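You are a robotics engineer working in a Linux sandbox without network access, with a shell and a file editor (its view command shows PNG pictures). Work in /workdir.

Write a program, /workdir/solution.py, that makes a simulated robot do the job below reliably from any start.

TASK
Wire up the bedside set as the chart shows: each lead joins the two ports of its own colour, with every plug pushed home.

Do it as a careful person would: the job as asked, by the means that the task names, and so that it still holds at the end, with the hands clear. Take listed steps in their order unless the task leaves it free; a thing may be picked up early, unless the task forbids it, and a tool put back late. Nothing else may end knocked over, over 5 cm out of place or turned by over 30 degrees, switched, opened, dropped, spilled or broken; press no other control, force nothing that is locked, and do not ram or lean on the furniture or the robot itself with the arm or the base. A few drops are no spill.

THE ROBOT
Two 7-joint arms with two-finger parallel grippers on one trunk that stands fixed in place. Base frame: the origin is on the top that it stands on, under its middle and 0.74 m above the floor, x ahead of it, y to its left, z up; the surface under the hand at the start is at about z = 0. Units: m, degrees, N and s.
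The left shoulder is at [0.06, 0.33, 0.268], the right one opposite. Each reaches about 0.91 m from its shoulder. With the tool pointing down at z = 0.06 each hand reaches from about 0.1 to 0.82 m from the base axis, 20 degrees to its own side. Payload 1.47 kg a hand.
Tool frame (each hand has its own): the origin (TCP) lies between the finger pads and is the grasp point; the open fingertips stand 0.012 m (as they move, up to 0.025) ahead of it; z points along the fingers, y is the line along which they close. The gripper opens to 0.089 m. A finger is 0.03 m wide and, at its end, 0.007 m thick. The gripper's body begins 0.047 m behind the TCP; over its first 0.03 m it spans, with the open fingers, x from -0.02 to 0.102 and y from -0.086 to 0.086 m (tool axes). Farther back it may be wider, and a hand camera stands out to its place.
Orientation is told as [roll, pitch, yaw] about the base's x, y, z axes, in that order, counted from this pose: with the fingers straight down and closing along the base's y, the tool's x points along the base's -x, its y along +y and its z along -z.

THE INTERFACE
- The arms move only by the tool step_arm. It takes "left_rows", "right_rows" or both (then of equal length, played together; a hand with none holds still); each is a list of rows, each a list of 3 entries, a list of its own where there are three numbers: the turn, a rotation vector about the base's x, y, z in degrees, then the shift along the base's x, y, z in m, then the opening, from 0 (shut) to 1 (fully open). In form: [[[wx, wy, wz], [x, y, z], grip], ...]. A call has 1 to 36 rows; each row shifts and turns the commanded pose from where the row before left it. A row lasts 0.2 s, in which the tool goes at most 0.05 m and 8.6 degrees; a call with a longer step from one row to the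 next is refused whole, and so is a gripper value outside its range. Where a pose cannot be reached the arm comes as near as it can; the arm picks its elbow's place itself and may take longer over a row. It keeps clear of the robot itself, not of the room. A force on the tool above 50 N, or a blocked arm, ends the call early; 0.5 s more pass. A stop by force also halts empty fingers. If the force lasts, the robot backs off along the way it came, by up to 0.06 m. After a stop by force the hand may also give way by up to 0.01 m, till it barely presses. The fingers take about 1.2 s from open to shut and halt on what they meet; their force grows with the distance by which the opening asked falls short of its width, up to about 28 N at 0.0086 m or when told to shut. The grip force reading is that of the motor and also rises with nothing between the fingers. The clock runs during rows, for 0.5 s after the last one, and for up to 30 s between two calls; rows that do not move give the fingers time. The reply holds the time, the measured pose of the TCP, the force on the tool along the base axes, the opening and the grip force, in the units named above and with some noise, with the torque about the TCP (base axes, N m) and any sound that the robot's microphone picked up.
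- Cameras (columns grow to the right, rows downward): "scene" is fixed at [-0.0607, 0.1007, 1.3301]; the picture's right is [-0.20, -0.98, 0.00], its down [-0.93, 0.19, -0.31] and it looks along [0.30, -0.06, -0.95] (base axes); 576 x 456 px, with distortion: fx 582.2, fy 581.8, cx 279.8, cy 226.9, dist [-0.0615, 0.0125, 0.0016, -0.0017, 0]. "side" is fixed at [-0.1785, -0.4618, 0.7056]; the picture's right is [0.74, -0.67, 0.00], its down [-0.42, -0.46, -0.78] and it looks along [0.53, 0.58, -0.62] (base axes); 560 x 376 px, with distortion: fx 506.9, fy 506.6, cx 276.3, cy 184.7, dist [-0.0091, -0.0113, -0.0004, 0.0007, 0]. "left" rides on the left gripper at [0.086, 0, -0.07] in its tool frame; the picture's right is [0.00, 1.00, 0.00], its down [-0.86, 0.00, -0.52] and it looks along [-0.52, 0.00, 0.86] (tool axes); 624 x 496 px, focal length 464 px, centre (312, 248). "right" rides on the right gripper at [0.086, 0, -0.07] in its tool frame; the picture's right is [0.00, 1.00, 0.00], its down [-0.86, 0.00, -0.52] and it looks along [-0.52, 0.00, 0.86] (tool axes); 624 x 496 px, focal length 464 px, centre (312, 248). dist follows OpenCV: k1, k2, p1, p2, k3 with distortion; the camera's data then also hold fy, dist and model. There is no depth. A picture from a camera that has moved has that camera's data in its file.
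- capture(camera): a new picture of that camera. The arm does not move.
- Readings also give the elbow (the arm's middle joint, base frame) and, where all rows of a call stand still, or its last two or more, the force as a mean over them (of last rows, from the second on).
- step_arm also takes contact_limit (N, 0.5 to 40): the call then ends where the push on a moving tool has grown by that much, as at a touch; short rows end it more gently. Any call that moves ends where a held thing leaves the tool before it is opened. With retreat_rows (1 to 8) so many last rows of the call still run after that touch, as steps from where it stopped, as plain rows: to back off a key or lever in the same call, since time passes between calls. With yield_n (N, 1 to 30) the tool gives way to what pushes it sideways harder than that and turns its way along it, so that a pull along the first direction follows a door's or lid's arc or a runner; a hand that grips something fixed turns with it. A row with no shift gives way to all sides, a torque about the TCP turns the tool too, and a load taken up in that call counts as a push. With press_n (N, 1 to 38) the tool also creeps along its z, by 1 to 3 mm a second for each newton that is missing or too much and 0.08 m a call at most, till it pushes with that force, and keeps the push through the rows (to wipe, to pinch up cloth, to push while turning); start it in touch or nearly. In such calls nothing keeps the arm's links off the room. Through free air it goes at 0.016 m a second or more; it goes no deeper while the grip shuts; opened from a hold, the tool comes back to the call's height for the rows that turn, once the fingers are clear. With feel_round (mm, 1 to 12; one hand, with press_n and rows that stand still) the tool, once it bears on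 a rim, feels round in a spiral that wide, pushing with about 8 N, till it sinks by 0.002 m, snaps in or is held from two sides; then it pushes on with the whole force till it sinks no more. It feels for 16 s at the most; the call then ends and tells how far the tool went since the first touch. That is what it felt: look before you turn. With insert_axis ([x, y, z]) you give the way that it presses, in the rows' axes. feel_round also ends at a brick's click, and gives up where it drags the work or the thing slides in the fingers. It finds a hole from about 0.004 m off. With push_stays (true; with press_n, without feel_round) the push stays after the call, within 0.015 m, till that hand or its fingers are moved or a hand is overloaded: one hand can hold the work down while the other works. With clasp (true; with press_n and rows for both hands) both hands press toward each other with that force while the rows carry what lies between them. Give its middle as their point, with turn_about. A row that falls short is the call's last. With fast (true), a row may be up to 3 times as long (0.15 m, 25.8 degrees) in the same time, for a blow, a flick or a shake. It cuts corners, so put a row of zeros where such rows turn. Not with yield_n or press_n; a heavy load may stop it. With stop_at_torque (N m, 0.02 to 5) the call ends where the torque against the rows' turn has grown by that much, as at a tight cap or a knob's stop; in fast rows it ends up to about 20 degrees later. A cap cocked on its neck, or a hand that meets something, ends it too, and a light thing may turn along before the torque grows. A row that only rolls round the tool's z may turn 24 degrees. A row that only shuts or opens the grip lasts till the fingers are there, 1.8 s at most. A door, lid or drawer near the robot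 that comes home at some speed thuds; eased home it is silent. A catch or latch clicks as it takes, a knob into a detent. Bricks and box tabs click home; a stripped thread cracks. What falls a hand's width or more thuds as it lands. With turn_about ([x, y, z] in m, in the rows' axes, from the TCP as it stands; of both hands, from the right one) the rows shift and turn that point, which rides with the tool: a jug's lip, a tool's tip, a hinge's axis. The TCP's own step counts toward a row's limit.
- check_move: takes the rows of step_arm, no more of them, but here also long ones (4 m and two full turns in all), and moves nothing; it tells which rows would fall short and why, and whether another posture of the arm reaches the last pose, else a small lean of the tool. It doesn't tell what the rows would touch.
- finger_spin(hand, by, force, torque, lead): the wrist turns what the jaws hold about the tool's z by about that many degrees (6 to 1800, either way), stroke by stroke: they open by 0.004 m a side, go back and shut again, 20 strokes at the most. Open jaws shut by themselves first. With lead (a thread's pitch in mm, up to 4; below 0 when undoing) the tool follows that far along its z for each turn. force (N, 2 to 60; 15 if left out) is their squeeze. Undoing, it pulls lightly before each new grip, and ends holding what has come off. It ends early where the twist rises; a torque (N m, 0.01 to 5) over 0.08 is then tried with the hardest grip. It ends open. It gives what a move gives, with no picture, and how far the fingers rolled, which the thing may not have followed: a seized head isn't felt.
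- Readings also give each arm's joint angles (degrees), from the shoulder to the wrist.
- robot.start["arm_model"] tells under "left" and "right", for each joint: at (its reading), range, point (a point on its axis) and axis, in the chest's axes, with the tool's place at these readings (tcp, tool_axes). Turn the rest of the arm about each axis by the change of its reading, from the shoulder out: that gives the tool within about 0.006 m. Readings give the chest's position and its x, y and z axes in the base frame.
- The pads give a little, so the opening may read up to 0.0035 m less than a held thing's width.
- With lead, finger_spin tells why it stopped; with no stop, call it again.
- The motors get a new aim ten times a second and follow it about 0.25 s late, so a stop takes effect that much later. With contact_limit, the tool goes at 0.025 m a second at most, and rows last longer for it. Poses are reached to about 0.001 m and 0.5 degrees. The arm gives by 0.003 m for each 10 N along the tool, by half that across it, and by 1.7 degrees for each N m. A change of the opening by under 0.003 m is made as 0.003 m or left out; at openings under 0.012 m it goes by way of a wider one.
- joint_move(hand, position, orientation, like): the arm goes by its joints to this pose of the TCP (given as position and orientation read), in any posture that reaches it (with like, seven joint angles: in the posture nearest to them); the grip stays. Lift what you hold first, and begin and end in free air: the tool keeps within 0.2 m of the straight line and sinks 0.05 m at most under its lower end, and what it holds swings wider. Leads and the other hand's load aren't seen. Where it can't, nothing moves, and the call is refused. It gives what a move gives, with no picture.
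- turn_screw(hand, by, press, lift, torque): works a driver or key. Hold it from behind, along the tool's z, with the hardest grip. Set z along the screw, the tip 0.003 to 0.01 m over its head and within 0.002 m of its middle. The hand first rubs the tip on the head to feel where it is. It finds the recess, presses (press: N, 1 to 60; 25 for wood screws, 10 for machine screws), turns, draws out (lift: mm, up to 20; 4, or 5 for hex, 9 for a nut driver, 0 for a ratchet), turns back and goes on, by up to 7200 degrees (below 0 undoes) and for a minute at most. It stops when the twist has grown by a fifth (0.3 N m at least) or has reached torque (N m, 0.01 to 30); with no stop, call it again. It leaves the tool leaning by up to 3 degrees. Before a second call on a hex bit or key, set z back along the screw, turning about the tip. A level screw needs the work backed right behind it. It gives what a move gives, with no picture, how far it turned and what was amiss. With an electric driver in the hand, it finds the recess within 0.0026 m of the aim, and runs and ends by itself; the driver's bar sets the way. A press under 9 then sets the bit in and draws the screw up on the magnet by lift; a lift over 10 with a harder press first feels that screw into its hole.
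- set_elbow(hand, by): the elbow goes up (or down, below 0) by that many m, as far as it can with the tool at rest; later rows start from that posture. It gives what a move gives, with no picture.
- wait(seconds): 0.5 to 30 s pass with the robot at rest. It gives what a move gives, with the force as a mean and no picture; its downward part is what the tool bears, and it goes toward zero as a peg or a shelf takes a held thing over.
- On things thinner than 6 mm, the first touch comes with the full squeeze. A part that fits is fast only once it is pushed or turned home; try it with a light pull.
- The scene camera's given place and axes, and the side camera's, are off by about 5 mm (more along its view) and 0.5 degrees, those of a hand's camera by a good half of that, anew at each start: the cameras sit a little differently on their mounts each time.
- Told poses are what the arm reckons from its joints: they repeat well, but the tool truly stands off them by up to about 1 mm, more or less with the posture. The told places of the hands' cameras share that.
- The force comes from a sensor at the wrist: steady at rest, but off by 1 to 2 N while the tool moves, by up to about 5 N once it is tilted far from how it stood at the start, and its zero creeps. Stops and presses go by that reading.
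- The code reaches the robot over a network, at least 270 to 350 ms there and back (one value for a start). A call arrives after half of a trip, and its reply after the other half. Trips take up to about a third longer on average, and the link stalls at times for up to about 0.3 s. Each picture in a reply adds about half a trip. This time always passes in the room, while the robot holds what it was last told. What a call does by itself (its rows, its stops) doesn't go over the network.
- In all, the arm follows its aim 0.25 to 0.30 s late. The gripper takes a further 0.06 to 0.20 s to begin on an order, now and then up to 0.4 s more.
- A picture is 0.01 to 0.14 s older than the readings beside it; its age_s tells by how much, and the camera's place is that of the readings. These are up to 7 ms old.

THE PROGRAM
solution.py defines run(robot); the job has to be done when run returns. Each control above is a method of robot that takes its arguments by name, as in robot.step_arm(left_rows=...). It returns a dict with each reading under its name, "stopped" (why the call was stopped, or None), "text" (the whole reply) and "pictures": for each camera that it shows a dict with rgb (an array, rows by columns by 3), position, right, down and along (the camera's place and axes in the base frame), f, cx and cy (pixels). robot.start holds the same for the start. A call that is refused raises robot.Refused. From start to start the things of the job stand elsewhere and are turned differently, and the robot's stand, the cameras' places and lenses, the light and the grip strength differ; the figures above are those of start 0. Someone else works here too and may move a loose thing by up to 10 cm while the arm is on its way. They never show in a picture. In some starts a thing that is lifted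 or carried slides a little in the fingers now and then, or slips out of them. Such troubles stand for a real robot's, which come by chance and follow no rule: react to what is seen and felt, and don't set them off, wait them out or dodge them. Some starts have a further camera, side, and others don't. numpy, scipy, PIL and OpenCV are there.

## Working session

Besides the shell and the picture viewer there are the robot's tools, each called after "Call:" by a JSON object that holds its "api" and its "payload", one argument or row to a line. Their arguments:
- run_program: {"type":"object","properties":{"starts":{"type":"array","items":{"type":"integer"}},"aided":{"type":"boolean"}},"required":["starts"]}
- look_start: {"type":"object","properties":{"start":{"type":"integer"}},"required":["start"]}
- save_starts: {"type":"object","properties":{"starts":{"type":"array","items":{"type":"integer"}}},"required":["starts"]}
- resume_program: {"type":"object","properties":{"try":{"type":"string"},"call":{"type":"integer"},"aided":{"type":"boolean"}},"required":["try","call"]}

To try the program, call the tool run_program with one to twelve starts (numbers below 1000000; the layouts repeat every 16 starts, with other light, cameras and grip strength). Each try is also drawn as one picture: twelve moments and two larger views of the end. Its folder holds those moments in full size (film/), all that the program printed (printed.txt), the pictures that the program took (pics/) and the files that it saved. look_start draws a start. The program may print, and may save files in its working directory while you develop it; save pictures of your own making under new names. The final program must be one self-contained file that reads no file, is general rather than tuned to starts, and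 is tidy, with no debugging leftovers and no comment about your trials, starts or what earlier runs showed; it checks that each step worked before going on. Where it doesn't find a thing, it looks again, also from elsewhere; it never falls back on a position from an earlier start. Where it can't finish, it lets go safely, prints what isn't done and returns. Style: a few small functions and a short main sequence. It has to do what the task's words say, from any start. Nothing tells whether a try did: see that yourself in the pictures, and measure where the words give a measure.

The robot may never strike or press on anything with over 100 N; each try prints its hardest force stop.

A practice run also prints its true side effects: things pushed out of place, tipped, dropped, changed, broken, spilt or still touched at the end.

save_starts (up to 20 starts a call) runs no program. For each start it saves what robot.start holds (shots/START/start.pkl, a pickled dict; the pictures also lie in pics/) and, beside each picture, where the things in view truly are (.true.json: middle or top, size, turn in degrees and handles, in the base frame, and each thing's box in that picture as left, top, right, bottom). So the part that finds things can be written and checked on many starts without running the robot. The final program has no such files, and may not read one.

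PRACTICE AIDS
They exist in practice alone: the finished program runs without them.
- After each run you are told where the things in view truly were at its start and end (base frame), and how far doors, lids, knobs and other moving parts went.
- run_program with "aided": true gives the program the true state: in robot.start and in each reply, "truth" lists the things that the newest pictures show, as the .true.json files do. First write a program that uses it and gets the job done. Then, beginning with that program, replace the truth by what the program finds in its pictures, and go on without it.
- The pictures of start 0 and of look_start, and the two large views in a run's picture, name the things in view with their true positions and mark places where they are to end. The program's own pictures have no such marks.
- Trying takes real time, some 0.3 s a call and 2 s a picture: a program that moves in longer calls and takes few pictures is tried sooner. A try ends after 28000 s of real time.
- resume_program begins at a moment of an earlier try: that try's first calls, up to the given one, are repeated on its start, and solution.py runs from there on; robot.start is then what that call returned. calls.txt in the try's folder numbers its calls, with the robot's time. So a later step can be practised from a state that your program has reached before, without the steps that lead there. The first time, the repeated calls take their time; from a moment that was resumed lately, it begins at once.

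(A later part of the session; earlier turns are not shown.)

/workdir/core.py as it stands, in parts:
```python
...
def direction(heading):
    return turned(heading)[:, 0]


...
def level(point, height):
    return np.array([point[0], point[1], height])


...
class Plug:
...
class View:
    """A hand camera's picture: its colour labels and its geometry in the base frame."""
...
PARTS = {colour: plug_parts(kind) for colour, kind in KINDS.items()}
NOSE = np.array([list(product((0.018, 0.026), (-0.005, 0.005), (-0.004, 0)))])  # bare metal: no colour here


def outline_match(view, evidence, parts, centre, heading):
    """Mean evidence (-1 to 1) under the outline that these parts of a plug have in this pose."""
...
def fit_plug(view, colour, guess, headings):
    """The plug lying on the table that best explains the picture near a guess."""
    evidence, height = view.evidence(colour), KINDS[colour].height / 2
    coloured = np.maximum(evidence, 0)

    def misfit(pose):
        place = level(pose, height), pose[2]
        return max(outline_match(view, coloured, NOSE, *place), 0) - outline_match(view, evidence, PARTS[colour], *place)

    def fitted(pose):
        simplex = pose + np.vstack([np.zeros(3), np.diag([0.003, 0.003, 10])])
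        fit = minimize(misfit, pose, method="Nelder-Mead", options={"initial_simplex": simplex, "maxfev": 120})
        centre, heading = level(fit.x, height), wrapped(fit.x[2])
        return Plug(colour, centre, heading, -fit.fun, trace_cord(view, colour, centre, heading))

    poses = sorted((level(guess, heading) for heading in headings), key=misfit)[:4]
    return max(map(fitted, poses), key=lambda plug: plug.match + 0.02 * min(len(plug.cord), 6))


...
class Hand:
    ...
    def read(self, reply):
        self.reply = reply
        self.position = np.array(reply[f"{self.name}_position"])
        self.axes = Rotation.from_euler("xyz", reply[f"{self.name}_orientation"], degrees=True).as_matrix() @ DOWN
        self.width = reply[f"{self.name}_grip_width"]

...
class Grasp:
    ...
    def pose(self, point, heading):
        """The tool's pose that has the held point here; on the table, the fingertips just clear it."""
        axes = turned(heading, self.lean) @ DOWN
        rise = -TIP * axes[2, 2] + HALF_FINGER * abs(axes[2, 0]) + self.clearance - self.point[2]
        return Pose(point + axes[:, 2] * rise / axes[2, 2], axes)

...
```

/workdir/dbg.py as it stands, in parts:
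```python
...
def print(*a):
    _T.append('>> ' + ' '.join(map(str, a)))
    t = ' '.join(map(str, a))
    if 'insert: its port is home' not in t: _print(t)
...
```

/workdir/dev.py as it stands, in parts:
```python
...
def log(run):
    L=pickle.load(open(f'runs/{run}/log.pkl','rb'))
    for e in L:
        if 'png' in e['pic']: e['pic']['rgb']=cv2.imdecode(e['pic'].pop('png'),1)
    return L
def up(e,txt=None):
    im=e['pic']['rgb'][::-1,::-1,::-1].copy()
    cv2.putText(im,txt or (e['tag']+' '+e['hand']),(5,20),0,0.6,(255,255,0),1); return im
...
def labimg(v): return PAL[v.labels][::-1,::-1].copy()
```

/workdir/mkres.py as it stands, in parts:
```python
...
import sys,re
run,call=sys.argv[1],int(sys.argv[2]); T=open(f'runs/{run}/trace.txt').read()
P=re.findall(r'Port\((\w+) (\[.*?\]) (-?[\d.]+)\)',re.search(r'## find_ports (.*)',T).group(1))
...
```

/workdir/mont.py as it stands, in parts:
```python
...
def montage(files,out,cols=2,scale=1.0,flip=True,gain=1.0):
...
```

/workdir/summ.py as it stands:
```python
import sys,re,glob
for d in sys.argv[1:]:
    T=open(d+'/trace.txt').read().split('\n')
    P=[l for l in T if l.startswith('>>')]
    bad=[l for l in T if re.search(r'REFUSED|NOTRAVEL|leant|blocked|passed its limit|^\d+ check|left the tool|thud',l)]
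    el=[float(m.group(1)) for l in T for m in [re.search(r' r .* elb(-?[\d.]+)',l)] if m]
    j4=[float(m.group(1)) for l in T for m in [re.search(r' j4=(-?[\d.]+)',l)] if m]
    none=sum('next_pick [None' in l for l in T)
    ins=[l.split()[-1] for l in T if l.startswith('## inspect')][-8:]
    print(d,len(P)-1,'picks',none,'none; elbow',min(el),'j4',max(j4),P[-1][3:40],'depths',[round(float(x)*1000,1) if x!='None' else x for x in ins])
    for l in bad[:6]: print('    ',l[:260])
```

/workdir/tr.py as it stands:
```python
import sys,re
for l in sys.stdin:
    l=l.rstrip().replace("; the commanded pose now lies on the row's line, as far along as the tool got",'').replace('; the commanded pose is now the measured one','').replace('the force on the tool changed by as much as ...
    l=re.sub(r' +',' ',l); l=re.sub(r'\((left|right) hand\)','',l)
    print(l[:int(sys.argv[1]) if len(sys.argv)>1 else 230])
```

Call:
{"api": "run_program", "payload": {
  "starts": [91,84,69,70,72,73,76,77,78,81]
}}

```text
start 91: the program ran to its end; ended at 693 s after 349 calls; force stops 0; side effects: none; picture: runs/025_start91/film.png
truly, at the start (base frame, m): blue lead middle [0.187, 0.239, 0.003]; blue plug middle [0.296, 0.401, 0.007], turned -103.0 degrees; blue plug middle [0.299, 0.07, 0.008], turned -96.0 degrees; yellow lead middle [0.264, 0.253, 0.003]; yellow plug middle [0.346, 0.303, 0.007], turned -107.0 degrees; yellow plug middle [0.327, 0.181, 0.007], turned -91.0 degrees; green lead middle [0.251, -0.06, 0.004]; green plug middle [0.337, -0.022, 0.006], turned -113.0 degrees; green plug middle [0.306, -0.136, 0.006], turned -97.0 degrees; red lead middle [0.286, -0.021, 0.002]; red plug middle [0.373, 0.111, 0.006], turned -82.0 degrees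; red plug middle [0.406, -0.122, 0.006], turned -68.0 degrees; wiring chart middle [0.624, 0.204, 0.15], turned -97.0 degrees; cordless handset middle [0.503, 0.462, 0.078], turned -90.0 degrees
truly, at the end (base frame, m): blue lead middle [0.298, 0.235, 0.014]; blue plug middle [0.416, 0.395, 0.036], turned -90.0 degrees; blue plug middle [0.415, 0.09, 0.036], turned -90.0 degrees; yellow lead middle [0.34, 0.2, 0.026]; yellow plug middle [0.416, 0.26, 0.036], turned -90.0 degrees; yellow plug middle [0.415, 0.14, 0.036], turned -90.0 degrees; green lead middle [0.339, -0.067, 0.031]; green plug middle [0.416, -0.01, 0.036], turned -90.0 degrees; green plug middle [0.416, -0.125, 0.036], turned -90.0 degrees; red lead middle [0.308, -0.056, 0.015]; red plug middle [0.414, 0.04, 0.036], turned -91.0 degrees; red plug middle [0.414, -0.18, 0.036], turned -90.0 degrees; cordless handset middle [0.503, 0.462, 0.078], turned -90.0 degrees
red plug, right hand, carry: its port is empty
red plug, right hand, drag: its port is empty
blue plug, left hand, drag: its port is empty
blue plug, left hand, carry: its port is empty
All eight plugs are home.

start 84: the program ran to its end; ended at 490 s after 262 calls; force stops 0; side effects: none; picture: runs/025_start84/film.png
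truly, at the start (base frame, m): blue lead middle [0.278, 0.169, 0.002]; blue plug middle [0.398, 0.322, 0.007], turned -107.0 degrees; blue plug middle [0.381, 0.003, 0.007], turned -93.0 degrees; yellow lead middle [0.306, 0.106, 0.003]; yellow plug middle [0.386, 0.158, 0.007], turned -105.0 degrees; yellow plug middle [0.371, 0.035, 0.007], turned -89.0 degrees; green lead middle [0.254, -0.182, 0.003]; green plug middle [0.332, -0.13, 0.006], turned -103.0 degrees; green plug middle [0.322, -0.248, 0.006], turned -88.0 degrees; red lead middle [0.272, -0.176, 0.004]; red plug middle [0.402, -0.097, 0.006], turned -108.0 degrees; red plug middle [0.342, -0.324, 0.006], turned -100.0 degrees; wiring chart middle [0.649, 0.142, 0.15], turned -93.0 degrees; cordless handset middle [0.503, 0.362, 0.078], turned -90.0 degrees
truly, at the end (base frame, m): blue lead middle [0.298, 0.136, 0.013]; blue plug middle [0.415, 0.295, 0.036], turned -90.0 degrees; blue plug middle [0.416, -0.01, 0.036], turned -90.0 degrees; yellow lead middle [0.34, 0.1, 0.027]; yellow plug middle [0.415, 0.16, 0.036], turned -90.0 degrees; yellow plug middle [0.415, 0.04, 0.036], turned -90.0 degrees; green lead middle [0.34, -0.169, 0.026]; green plug middle [0.416, -0.11, 0.036], turned -90.0 degrees; green plug middle [0.416, -0.225, 0.036], turned -90.0 degrees; red lead middle [0.306, -0.165, 0.015]; red plug middle [0.414, -0.06, 0.036], turned -90.0 degrees; red plug middle [0.414, -0.28, 0.036], turned -89.0 degrees; cordless handset middle [0.503, 0.362, 0.078], turned -90.0 degrees
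All eight plugs are home.

start 69: the program ran to its end; ended at 512 s after 260 calls; force stops 0; side effects: none; picture: runs/025_start69/film.png
truly, at the start (base frame, m): blue lead middle [0.245, 0.166, 0.002]; blue plug middle [0.367, 0.318, 0.007], turned -108.0 degrees; blue plug middle [0.346, -0.002, 0.007], turned -94.0 degrees; yellow lead middle [0.248, 0.155, 0.003]; yellow plug middle [0.338, 0.189, 0.007], turned -117.0 degrees; yellow plug middle [0.297, 0.073, 0.007], turned -101.0 degrees; green lead middle [0.264, -0.132, 0.003]; green plug middle [0.352, -0.11, 0.006], turned -125.0 degrees; green plug middle [0.309, -0.218, 0.006], turned -109.0 degrees; red lead middle [0.275, -0.185, 0.002]; red plug middle [0.355, -0.05, 0.006], turned -76.0 degrees; red plug middle [0.404, -0.28, 0.006], turned -69.0 degrees; wiring chart middle [0.632, -0.003, 0.15], turned -94.0 degrees; cordless handset middle [0.503, 0.362, 0.078], turned -90.0 degrees
truly, at the end (base frame, m): blue lead middle [0.298, 0.136, 0.014]; blue plug middle [0.415, 0.295, 0.036], turned -90.0 degrees; blue plug middle [0.415, -0.01, 0.036], turned -90.0 degrees; yellow lead middle [0.34, 0.101, 0.027]; yellow plug middle [0.415, 0.16, 0.036], turned -90.0 degrees; yellow plug middle [0.415, 0.04, 0.036], turned -90.0 degrees; green lead middle [0.34, -0.168, 0.031]; green plug middle [0.416, -0.11, 0.036], turned -90.0 degrees; green plug middle [0.416, -0.225, 0.036], turned -90.0 degrees; red lead middle [0.306, -0.165, 0.015]; red plug middle [0.414, -0.06, 0.036], turned -90.0 degrees; red plug middle [0.414, -0.28, 0.036], turned -90.0 degrees; cordless handset middle [0.503, 0.362, 0.078], turned -90.0 degrees
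All eight plugs are home.

start 70: the program ran to its end; ended at 947 s after 488 calls; force stops 0; side effects: none; picture: runs/025_start70/film.png
truly, at the start (base frame, m): blue lead middle [0.205, 0.139, 0.002]; blue plug middle [0.32, 0.295, 0.007], turned -105.0 degrees; blue plug middle [0.313, -0.024, 0.007], turned -91.0 degrees; yellow lead middle [0.306, 0.06, 0.003]; yellow plug middle [0.344, 0.148, 0.007], turned -72.0 degrees; yellow plug middle [0.399, 0.037, 0.007], turned -56.0 degrees; green lead middle [0.243, -0.206, 0.005]; green plug middle [0.289, -0.126, 0.007], turned -78.0 degrees; green plug middle [0.333, -0.232, 0.006], turned -59.0 degrees; red lead middle [0.262, -0.227, 0.002]; red plug middle [0.372, -0.115, 0.006], turned -94.0 degrees; red plug middle [0.364, -0.35, 0.006], turned -83.0 degrees; cordless handset middle [0.503, 0.362, 0.078], turned -90.0 degrees; wiring chart middle [0.707, -0.057, 0.15], turned -93.0 degrees
truly, at the end (base frame, m): blue lead middle [0.298, 0.136, 0.014]; blue plug middle [0.415, 0.295, 0.036], turned -90.0 degrees; blue plug middle [0.415, -0.01, 0.036], turned -90.0 degrees; yellow lead middle [0.34, 0.101, 0.027]; yellow plug middle [0.415, 0.16, 0.036], turned -90.0 degrees; yellow plug middle [0.415, 0.04, 0.036], turned -90.0 degrees; green lead middle [0.34, -0.169, 0.027]; green plug middle [0.416, -0.11, 0.036], turned -89.0 degrees; green plug middle [0.416, -0.225, 0.036], turned -90.0 degrees; red lead middle [0.306, -0.165, 0.015]; red plug middle [0.414, -0.06, 0.036], turned -89.0 degrees; red plug middle [0.414, -0.28, 0.036], turned -90.0 degrees; cordless handset middle [0.503, 0.362, 0.078], turned -90.0 degrees
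yellow plug, left hand, insert: its port is empty
yellow plug, left hand, insert: its port is empty
yellow plug, right hand, insert: its port is empty
yellow plug, right hand, insert: its port is empty
green plug, right hand, carry: its port is empty
green plug, left hand, carry: its port is empty
red plug, right hand, no hold: its port is empty
green plug, right hand, carry: its port is empty
red plug, right hand, drag: its port is empty
All eight plugs are home.

start 72: the program ran to its end; ended at 560 s after 290 calls; force stops 0; side effects: none; picture: runs/025_start72/film.png
truly, at the start (base frame, m): blue lead middle [0.201, 0.151, 0.002]; blue plug middle [0.328, 0.298, 0.007], turned -110.0 degrees; blue plug middle [0.296, -0.02, 0.007], turned -96.0 degrees; yellow lead middle [0.234, 0.065, 0.003]; yellow plug middle [0.28, 0.149, 0.007], turned -77.0 degrees; yellow plug middle [0.324, 0.033, 0.007], turned -61.0 degrees; green lead middle [0.319, -0.142, 0.003]; green plug middle [0.403, -0.1, 0.006], turned -111.0 degrees; green plug middle [0.377, -0.216, 0.006], turned -94.0 degrees; red lead middle [0.215, -0.193, 0.002]; red plug middle [0.325, -0.08, 0.006], turned -93.0 degrees; red plug middle [0.313, -0.316, 0.006], turned -79.0 degrees; cordless handset middle [0.503, 0.362, 0.078], turned -90.0 degrees; wiring chart middle [0.644, -0.091, 0.15], turned -84.0 degrees
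truly, at the end (base frame, m): blue lead middle [0.298, 0.136, 0.014]; blue plug middle [0.415, 0.295, 0.036], turned -90.0 degrees; blue plug middle [0.416, -0.01, 0.036], turned -90.0 degrees; yellow lead middle [0.34, 0.1, 0.027]; yellow plug middle [0.415, 0.16, 0.036], turned -90.0 degrees; yellow plug middle [0.415, 0.04, 0.036], turned -90.0 degrees; green lead middle [0.34, -0.169, 0.026]; green plug middle [0.416, -0.11, 0.036], turned -90.0 degrees; green plug middle [0.416, -0.225, 0.036], turned -90.0 degrees; red lead middle [0.306, -0.162, 0.015]; red plug middle [0.414, -0.06, 0.036], turned -90.0 degrees; red plug middle [0.414, -0.28, 0.036], turned -90.0 degrees; cordless handset middle [0.503, 0.362, 0.078], turned -90.0 degrees
yellow plug, left hand, insert: its port is empty
All eight plugs are home.

start 73: the program ran to its end; ended at 615 s after 317 calls; force stops 0; side effects: none; picture: runs/025_start73/film.png
truly, at the start (base frame, m): blue lead middle [0.203, 0.148, 0.002]; blue plug middle [0.32, 0.303, 0.007], turned -106.0 degrees; blue plug middle [0.31, -0.016, 0.007], turned -92.0 degrees; yellow lead middle [0.291, 0.117, 0.003]; yellow plug middle [0.341, 0.198, 0.007], turned -80.0 degrees; yellow plug middle [0.38, 0.081, 0.007], turned -64.0 degrees; green lead middle [0.3, -0.139, 0.003]; green plug middle [0.394, -0.127, 0.006], turned -130.0 degrees; green plug middle [0.331, -0.227, 0.006], turned -114.0 degrees; red lead middle [0.213, -0.22, 0.002]; red plug middle [0.264, -0.071, 0.006], turned -68.0 degrees; red plug middle [0.355, -0.289, 0.006], turned -54.0 degrees; cordless handset middle [0.503, 0.362, 0.078], turned -90.0 degrees
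truly, at the end (base frame, m): blue lead middle [0.298, 0.136, 0.014]; blue plug middle [0.416, 0.295, 0.036], turned -90.0 degrees; blue plug middle [0.415, -0.01, 0.036], turned -90.0 degrees; yellow lead middle [0.34, 0.1, 0.026]; yellow plug middle [0.415, 0.16, 0.036], turned -90.0 degrees; yellow plug middle [0.416, 0.04, 0.036], turned -90.0 degrees; green lead middle [0.339, -0.167, 0.032]; green plug middle [0.416, -0.11, 0.036], turned -90.0 degrees; green plug middle [0.416, -0.225, 0.036], turned -90.0 degrees; red lead middle [0.306, -0.165, 0.015]; red plug middle [0.414, -0.06, 0.036], turned -90.0 degrees; red plug middle [0.414, -0.28, 0.036], turned -90.0 degrees; cordless handset middle [0.503, 0.362, 0.078], turned -90.0 degrees
yellow plug, left hand, insert: its port is empty
green plug, right hand, insert: its port is empty
All eight plugs are home.

start 76: the program ran to its end; ended at 604 s after 304 calls; force stops 0; side effects: none; picture: runs/025_start76/film.png
truly, at the start (base frame, m): blue lead middle [0.257, 0.133, 0.002]; blue plug middle [0.354, 0.301, 0.007], turned -99.0 degrees; blue plug middle [0.383, -0.018, 0.007], turned -86.0 degrees; yellow lead middle [0.258, 0.093, 0.003]; yellow plug middle [0.333, 0.152, 0.007], turned -100.0 degrees; yellow plug middle [0.329, 0.029, 0.007], turned -84.0 degrees; green lead middle [0.237, -0.18, 0.003]; green plug middle [0.294, -0.105, 0.006], turned -84.0 degrees; green plug middle [0.323, -0.22, 0.006], turned -68.0 degrees; red lead middle [0.253, -0.119, 0.002]; red plug middle [0.406, -0.076, 0.006], turned -122.0 degrees; red plug middle [0.278, -0.274, 0.006], turned -109.0 degrees; cordless handset middle [0.503, 0.362, 0.078], turned -90.0 degrees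; wiring chart middle [0.686, -0.083, 0.15], turned -91.0 degrees
truly, at the end (base frame, m): blue lead middle [0.298, 0.135, 0.014]; blue plug middle [0.416, 0.295, 0.036], turned -90.0 degrees; blue plug middle [0.416, -0.01, 0.036], turned -90.0 degrees; yellow lead middle [0.34, 0.1, 0.026]; yellow plug middle [0.416, 0.16, 0.036], turned -90.0 degrees; yellow plug middle [0.416, 0.04, 0.036], turned -90.0 degrees; green lead middle [0.34, -0.169, 0.026]; green plug middle [0.416, -0.11, 0.036], turned -90.0 degrees; green plug middle [0.416, -0.225, 0.036], turned -90.0 degrees; red lead middle [0.306, -0.166, 0.015]; red plug middle [0.414, -0.06, 0.036], turned -89.0 degrees; red plug middle [0.414, -0.28, 0.036], turned -90.0 degrees; cordless handset middle [0.503, 0.362, 0.078], turned -90.0 degrees
red plug, right hand, carry: its port is empty
red plug, right hand, drag: its port is empty
All eight plugs are home.

start 77: the program ran to its end; ended at 778 s after 393 calls; force stops 0; side effects: none; picture: runs/025_start77/film.png
truly, at the start (base frame, m): blue lead middle [0.137, 0.125, 0.002]; blue plug middle [0.297, 0.236, 0.007], turned -124.0 degrees; blue plug middle [0.185, -0.064, 0.007], turned -110.0 degrees; yellow lead middle [0.291, 0.114, 0.003]; yellow plug middle [0.387, 0.121, 0.007], turned -134.0 degrees; yellow plug middle [0.314, 0.021, 0.007], turned -118.0 degrees; green lead middle [0.269, -0.182, 0.003]; green plug middle [0.325, -0.106, 0.006], turned -84.0 degrees; green plug middle [0.354, -0.221, 0.006], turned -68.0 degrees; red lead middle [0.225, -0.174, 0.002]; red plug middle [0.263, -0.055, 0.006], turned -78.0 degrees; red plug middle [0.313, -0.285, 0.006], turned -64.0 degrees; wiring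 chart middle [0.63, 0.052, 0.15], turned -98.0 degrees; cordless handset middle [0.503, 0.362, 0.078], turned -90.0 degrees
truly, at the end (base frame, m): blue lead middle [0.299, 0.133, 0.014]; blue plug middle [0.416, 0.295, 0.036], turned -90.0 degrees; blue plug middle [0.415, -0.01, 0.036], turned -90.0 degrees; yellow lead middle [0.34, 0.1, 0.027]; yellow plug middle [0.415, 0.16, 0.036], turned -90.0 degrees; yellow plug middle [0.415, 0.04, 0.036], turned -90.0 degrees; green lead middle [0.34, -0.169, 0.027]; green plug middle [0.416, -0.11, 0.036], turned -90.0 degrees; green plug middle [0.416, -0.225, 0.036], turned -90.0 degrees; red lead middle [0.344, -0.161, 0.017]; red plug middle [0.414, -0.06, 0.036], turned -90.0 degrees; red plug middle [0.414, -0.28, 0.036], turned -90.0 degrees; cordless handset middle [0.503, 0.362, 0.078], turned -90.0 degrees
yellow plug, left hand, insert: its port is empty
blue plug, left hand, insert: its port is empty
blue plug, right hand, carry: its port is empty
blue plug, left hand, insert: its port is empty
blue plug, left hand, carry: its port is empty
All eight plugs are home.

start 78: the program ran to its end; ended at 547 s after 283 calls; force stops 0; side effects: none; picture: runs/025_start78/film.png
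truly, at the start (base frame, m): blue lead middle [0.166, 0.129, 0.002]; blue plug middle [0.269, 0.294, 0.007], turned -101.0 degrees; blue plug middle [0.285, -0.026, 0.007], turned -87.0 degrees; yellow lead middle [0.316, 0.076, 0.003]; yellow plug middle [0.401, 0.121, 0.007], turned -110.0 degrees; yellow plug middle [0.375, 0.0, 0.007], turned -94.0 degrees; green lead middle [0.276, -0.156, 0.003]; green plug middle [0.365, -0.123, 0.006], turned -117.0 degrees; green plug middle [0.327, -0.236, 0.006], turned -100.0 degrees; red lead middle [0.247, -0.177, 0.002]; red plug middle [0.352, -0.059, 0.006], turned -90.0 degrees; red plug middle [0.352, -0.295, 0.006], turned -76.0 degrees; cordless handset middle [0.503, 0.362, 0.078], turned -90.0 degrees; wiring chart middle [0.606, -0.05, 0.15], turned -89.0 degrees
truly, at the end (base frame, m): blue lead middle [0.299, 0.133, 0.014]; blue plug middle [0.415, 0.295, 0.036], turned -90.0 degrees; blue plug middle [0.415, -0.01, 0.036], turned -90.0 degrees; yellow lead middle [0.34, 0.1, 0.027]; yellow plug middle [0.415, 0.16, 0.036], turned -90.0 degrees; yellow plug middle [0.415, 0.04, 0.036], turned -90.0 degrees; green lead middle [0.339, -0.167, 0.031]; green plug middle [0.416, -0.11, 0.036], turned -90.0 degrees; green plug middle [0.416, -0.225, 0.036], turned -90.0 degrees; red lead middle [0.306, -0.165, 0.015]; red plug middle [0.414, -0.06, 0.036], turned -89.0 degrees; red plug middle [0.414, -0.28, 0.036], turned -90.0 degrees; cordless handset middle [0.503, 0.362, 0.078], turned -90.0 degrees
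blue plug, left hand, carry: its port is empty
All eight plugs are home.

start 81: the program ran to its end; ended at 776 s after 381 calls; force stops 0; side effects: none; picture: runs/025_start81/film.png
truly, at the start (base frame, m): blue lead middle [0.215, 0.133, 0.002]; blue plug middle [0.302, 0.307, 0.007], turned -96.0 degrees; blue plug middle [0.348, -0.01, 0.007], turned -82.0 degrees; yellow lead middle [0.287, 0.162, 0.003]; yellow plug middle [0.382, 0.176, 0.007], turned -130.0 degrees; yellow plug middle [0.317, 0.071, 0.007], turned -114.0 degrees; green lead middle [0.247, -0.224, 0.004]; green plug middle [0.279, -0.138, 0.006], turned -66.0 degrees; green plug middle [0.338, -0.226, 0.006], turned -44.0 degrees; red lead middle [0.29, -0.243, 0.002]; red plug middle [0.413, -0.145, 0.006], turned -101.0 degrees; red plug middle [0.373, -0.377, 0.006], turned -86.0 degrees; cordless handset middle [0.503, 0.362, 0.078], turned -90.0 degrees; wiring chart middle [0.679, -0.052, 0.15], turned -81.0 degrees
truly, at the end (base frame, m): blue lead middle [0.299, 0.133, 0.014]; blue plug middle [0.415, 0.295, 0.036], turned -90.0 degrees; blue plug middle [0.415, -0.01, 0.036], turned -90.0 degrees; yellow lead middle [0.34, 0.101, 0.027]; yellow plug middle [0.415, 0.16, 0.036], turned -90.0 degrees; yellow plug middle [0.415, 0.04, 0.036], turned -90.0 degrees; green lead middle [0.34, -0.169, 0.027]; green plug middle [0.416, -0.11, 0.036], turned -90.0 degrees; green plug middle [0.416, -0.225, 0.036], turned -90.0 degrees; red lead middle [0.306, -0.165, 0.015]; red plug middle [0.414, -0.06, 0.036], turned -90.0 degrees; red plug middle [0.414, -0.28, 0.035], turned -90.0 degrees; cordless handset middle [0.503, 0.362, 0.078], turned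 -90.0 degrees
blue plug, right hand, insert: its port is empty
red plug, right hand, carry: its port is empty
blue plug, left hand, carry: its port is empty
red plug, left hand, carry: its port is empty
red plug, right hand, drag: its port is empty
All eight plugs are home.
```

```bash
cd /workdir && python3 summ.py runs/025_* | cut -c1-200; grep -h -B3 'bring_to_port False' runs/025_*/trace.txt | grep -v '^--' | python3 tr.py 140 | grep -E 'inhand|TOUCH'; grep -h inhand runs/025_*/trace.txt | awk '{printf "%s%.1f ", substr($3,1,1), $4*1000}'
```

```text
runs/025_start69 8 picks 0 none; elbow -0.401 j4 175.0 All eight plugs are home. depths [1.3, 1.1, 1.0, 1.3, 1.3, 0.9, 1.1, 1.5]
runs/025_start70 17 picks 0 none; elbow -0.459 j4 177.0 All eight plugs are home. depths [0.5, 1.0, 0.9, 0.6, 0.9, 1.4, 0.9, 0.4]
runs/025_start72 9 picks 0 none; elbow -0.467 j4 177.0 All eight plugs are home. depths [1.4, 1.6, 0.5, 0.3, 0.3, 0.9, 1.1, 1.1]
runs/025_start73 10 picks 0 none; elbow -0.411 j4 177.0 All eight plugs are home. depths [1.8, 1.1, 0.1, -1.1, -1.2, 0.3, 1.1, 1.5]
     63 t=104 r step_ lift<work_on [0.3175,-0.224,0.0638] [-0.1,-8.1,-24.6] F[-0.1,-0.3,-0.3] w0.0 elb-0.346 j4=171 j7=-121  ['stopped in row 2 (right hand): the held thing left the tool; the commande
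runs/025_start76 10 picks 0 none; elbow -0.448 j4 176.0 All eight plugs are home. depths [1.5, 2.0, 1.4, 1.1, 1.6, 0.9, 2.0, 2.6]
runs/025_start77 13 picks 0 none; elbow -0.444 j4 177.0 All eight plugs are home. depths [2.5, 2.3, 0.9, 0.5, -0.2, 0.5, 1.0, 1.1]
runs/025_start78 9 picks 0 none; elbow -0.461 j4 178.0 All eight plugs are home. depths [0.5, 1.4, 1.8, 2.1, 2.5, 2.9, 2.1, 1.5]
runs/025_start81 13 picks 0 none; elbow -0.471 j4 174.0 All eight plugs are home. depths [0.5, 1.0, 1.3, 1.4, 0.9, 1.4, 0.6, 0.0]
runs/025_start84 8 picks 0 none; elbow -0.394 j4 176.0 All eight plugs are home. depths [1.4, 1.6, 2.1, 2.9, 2.9, 2.9, 2.9, -0.9]
runs/025_start91 12 picks 0 none; elbow -0.371 j4 177.0 All eight plugs are home. depths [0.9, 1.5, 2.6, 2.4, 2.3, 2.4, 2.5, 2.4]
## inhand yellow -0.0031
## inhand yellow -0.0042
## inhand yellow -0.0036
## inhand yellow -0.0032
## inhand yellow -0.0037
## inhand yellow -0.0037
## inhand yellow -0.0039
## inhand blue -0.0039
## inhand blue -0.0039
## inhand blue -0.0035
g-0.9 y-2.4 g-2.2 y-1.4 r-1.9 r-1.5 b-2.0 b-3.0 y-3.1 y-4.2 y-3.6 g-1.6 y-3.2 r-1.0 y-2.6 y-2.5 b-2.5 b-2.0 g-1.9 r-1.6 g-1.2 g-1.4 y-2.9 y-3.7 y-0.5 r-1.9 b-1.1 b-2.4 r0.5 y-3.7 y-2.2 y-1.2 g0.3 g-0.9 r-0.5 r-1.2 b-2.2 b-1.7 g-0.2 y-1.5 y-1.1 g-0.9 b-0.2 b-2.7 r-1.1 r-1.4 g-1.4 g-1.0 y-3.9 y-2.5 y-1.2 r0.4 r-2.4 b-3.9 b-0.9 b-3.9 b-1.1 y-1.1 g-2.2 y-1.6 g-1.1 r-1.1 r-1.7 b-2.9 b-0.6 y-1.4 y-3.0 r-0.6 g0.6 b-3.5 b-2.5 b-2.2 r-2.0 g-1.0 y-1.5 g-1.7 r-2.1 r-1.9 g-2.0 b-1.1 b-1.7 y-2.4 b-1.0 g-2.2 y-1.5 r-0.2 y-0.7 r-1.5 g-0.4 b-1.6 
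```

```bash
cd /workdir && cat > t1.py <<'E'
from dev import *; from mont import montage
from core import *
import re
ims=[]
for run in ('025_start70','025_start72','025_start77','025_start81','025_start73'):
    T=open(f'runs/{run}/trace.txt').read(); vals=re.findall(r'## inhand (\w+) (\S+)',T)
    B=[e for e in log(run) if 'bring' in e['tag']]
    for (c,v),e in zip(vals,B):
        if v=='None' or abs(float(v)-0.001)>0.004:
            for im in (up(e),labimg(View(e['pic']))):
                im=im[0:300,120:500].copy(); cv2.putText(im,f'{run[4:]} {c} {v}',(5,290),0,0.6,(255,255,0),1); ims.append(im)
print(len(ims)); montage(ims[:2]+ims[6:16],'v/a.png',6,0.5,gain=1.2)
E
python3 t1.py
```

```text
20
```

View /workdir/v/a.png

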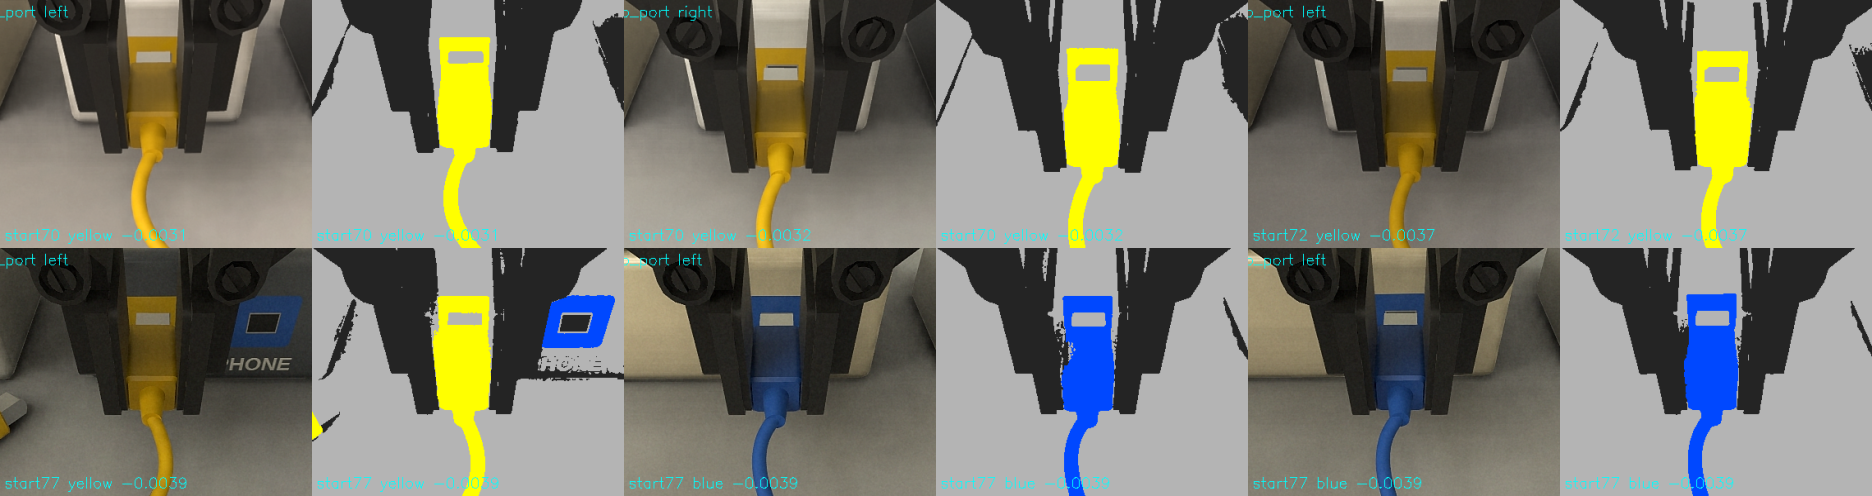

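```bash
cd /workdir && grep -h inhand runs/023_*/trace.txt | awk '{s+=$4;n++} END{print "023 mean",s/n*1000}'; grep -h inhand runs/025_*/trace.txt | awk '{s+=$4;n++} END{print "025 mean",s/n*1000}'; python3 - <<'E'
s=open('core.py').read()
def rep(a,b):
    global s
    assert s.count(a)==1,(s.count(a),a)
    s=s.replace(a,b)
rep('''    coloured = np.maximum(evidence, 0)

    def misfit(pose):
        place = level(pose, height), pose[2]
        return max(outline_match(view, coloured, NOSE, *place), 0) - outline_match(view, evidence, PARTS[colour], *place)
''','''
    def misfit(pose):
        return -outline_match(view, evidence, PARTS[colour], level(pose, height), pose[2])
''')
rep('''        return Plug(colour, centre, heading, -fit.fun, trace_cord''','''        cord_ahead = max(outline_match(view, np.maximum(evidence, 0), AHEAD, centre, heading), 0)
        return Plug(colour, centre, heading, -fit.fun - cord_ahead, trace_cord''')
rep('''NOSE = np.array([list(product((0.018, 0.026), (-0.005, 0.005), (-0.004, 0)))])  # bare metal: no colour here
''','''AHEAD = np.array([list(product((0.024, 0.032), (-0.005, 0.005), (-0.004, 0)))])  # where a lead has ended
''')
open('core.py','w').write(s)
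E
cat > t1.py <<'E'
from dev import *
import core, core_v3, re
for run in ('025_start70','025_start77'):
    T=open(f'runs/{run}/trace.txt').read()
    sh={h:np.array(eval(v)) for h,v in re.findall(r'## shift (\w+) (\[.*\])',T)}
    P=re.findall(r'## next_pick \[Plug\((\w+) (\[.*?\]) h(-?\d+)',T)
    A=[e for e in log(run) if 'aim_again' in e['tag']]; out=[]
    for (c,p,h),e in zip(P,A):
        f=[m.fit_plug(m.View(e['pic'],sh[e['hand']]),c,np.array(eval(p)+[0.007]),[float(h)]) for m in (core,core_v3)]
        out.append('%s%.1f'%(c[0],1000*(f[1].centre-f[0].centre)@core.direction(f[0].heading)))
    print(out)
E
python3 t1.py; python3 t_det.py 023_start75 021_start59 | cut -c1-200 | grep -E ' (5|6|1[0-9]) '
```

```text
023 mean 0.968085
025 mean -1.72556
['y2.7', 'y2.9', 'y2.2', 'g1.7', 'y2.3', 'r2.0', 'y3.2', 'y3.1', 'b2.8', 'b2.2', 'g1.3', 'g1.8', 'r1.1', 'g0.6', 'r1.1', 'g1.8', 'r1.8']
['g2.2', 'g1.7', 'y2.4', 'y2.3', 'y2.3', 'r1.8', 'r2.2', 'b1.9', 'b1.6', 'b2.3', 'b2.6', 'b1.7', 'b2.7']
023_start75 5 r1:0.75 ph0.28 | y1:0.73 ph-0.43 | g1:0.61 ph-0.09 | b1:0.50(0.351,0.045,-5) ph-0.11
023_start75 6 r1:0.73 ph0.27 | g1:0.58 ph-0.08 | b1:0.51(0.352,0.045,-5) ph-0.13
023_start75 10 g1:0.59 ph-0.14
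023_start75 11 g1:0.29(0.357,-0.121,2) ph0.10
023_start75 12 g1: ph0.14
023_start75 13 g1:0.40(0.354,-0.114,7) ph0.03
023_start75 14 g1:0.20(0.355,-0.114,1) ph0.05
023_start75 15 g1: ph0.02
023_start75 16 g1:0.15(0.355,-0.114,2) ph0.03
021_start59 5 r1:0.72 ph0.10 | y1:0.73 ph-0.41 | g1:0.63 ph-0.04 | b1:0.84 ph-0.49
021_start59 6 r1:0.72 ph0.13 | g1:0.63 ph0.06 | b1:0.84 ph-0.48
021_start59 10 g1:0.40(0.307,-0.151,-31) ph-0.03
021_start59 11 g1:0.39(0.307,-0.152,-32) ph0.02
021_start59 12 g1:0.42(0.299,-0.145,138) ph0.04
021_start59 13 g1:0.47(0.308,-0.152,-31) ph-0.05
021_start59 14 g1:0.39(0.308,-0.152,-32) ph-0.02
```

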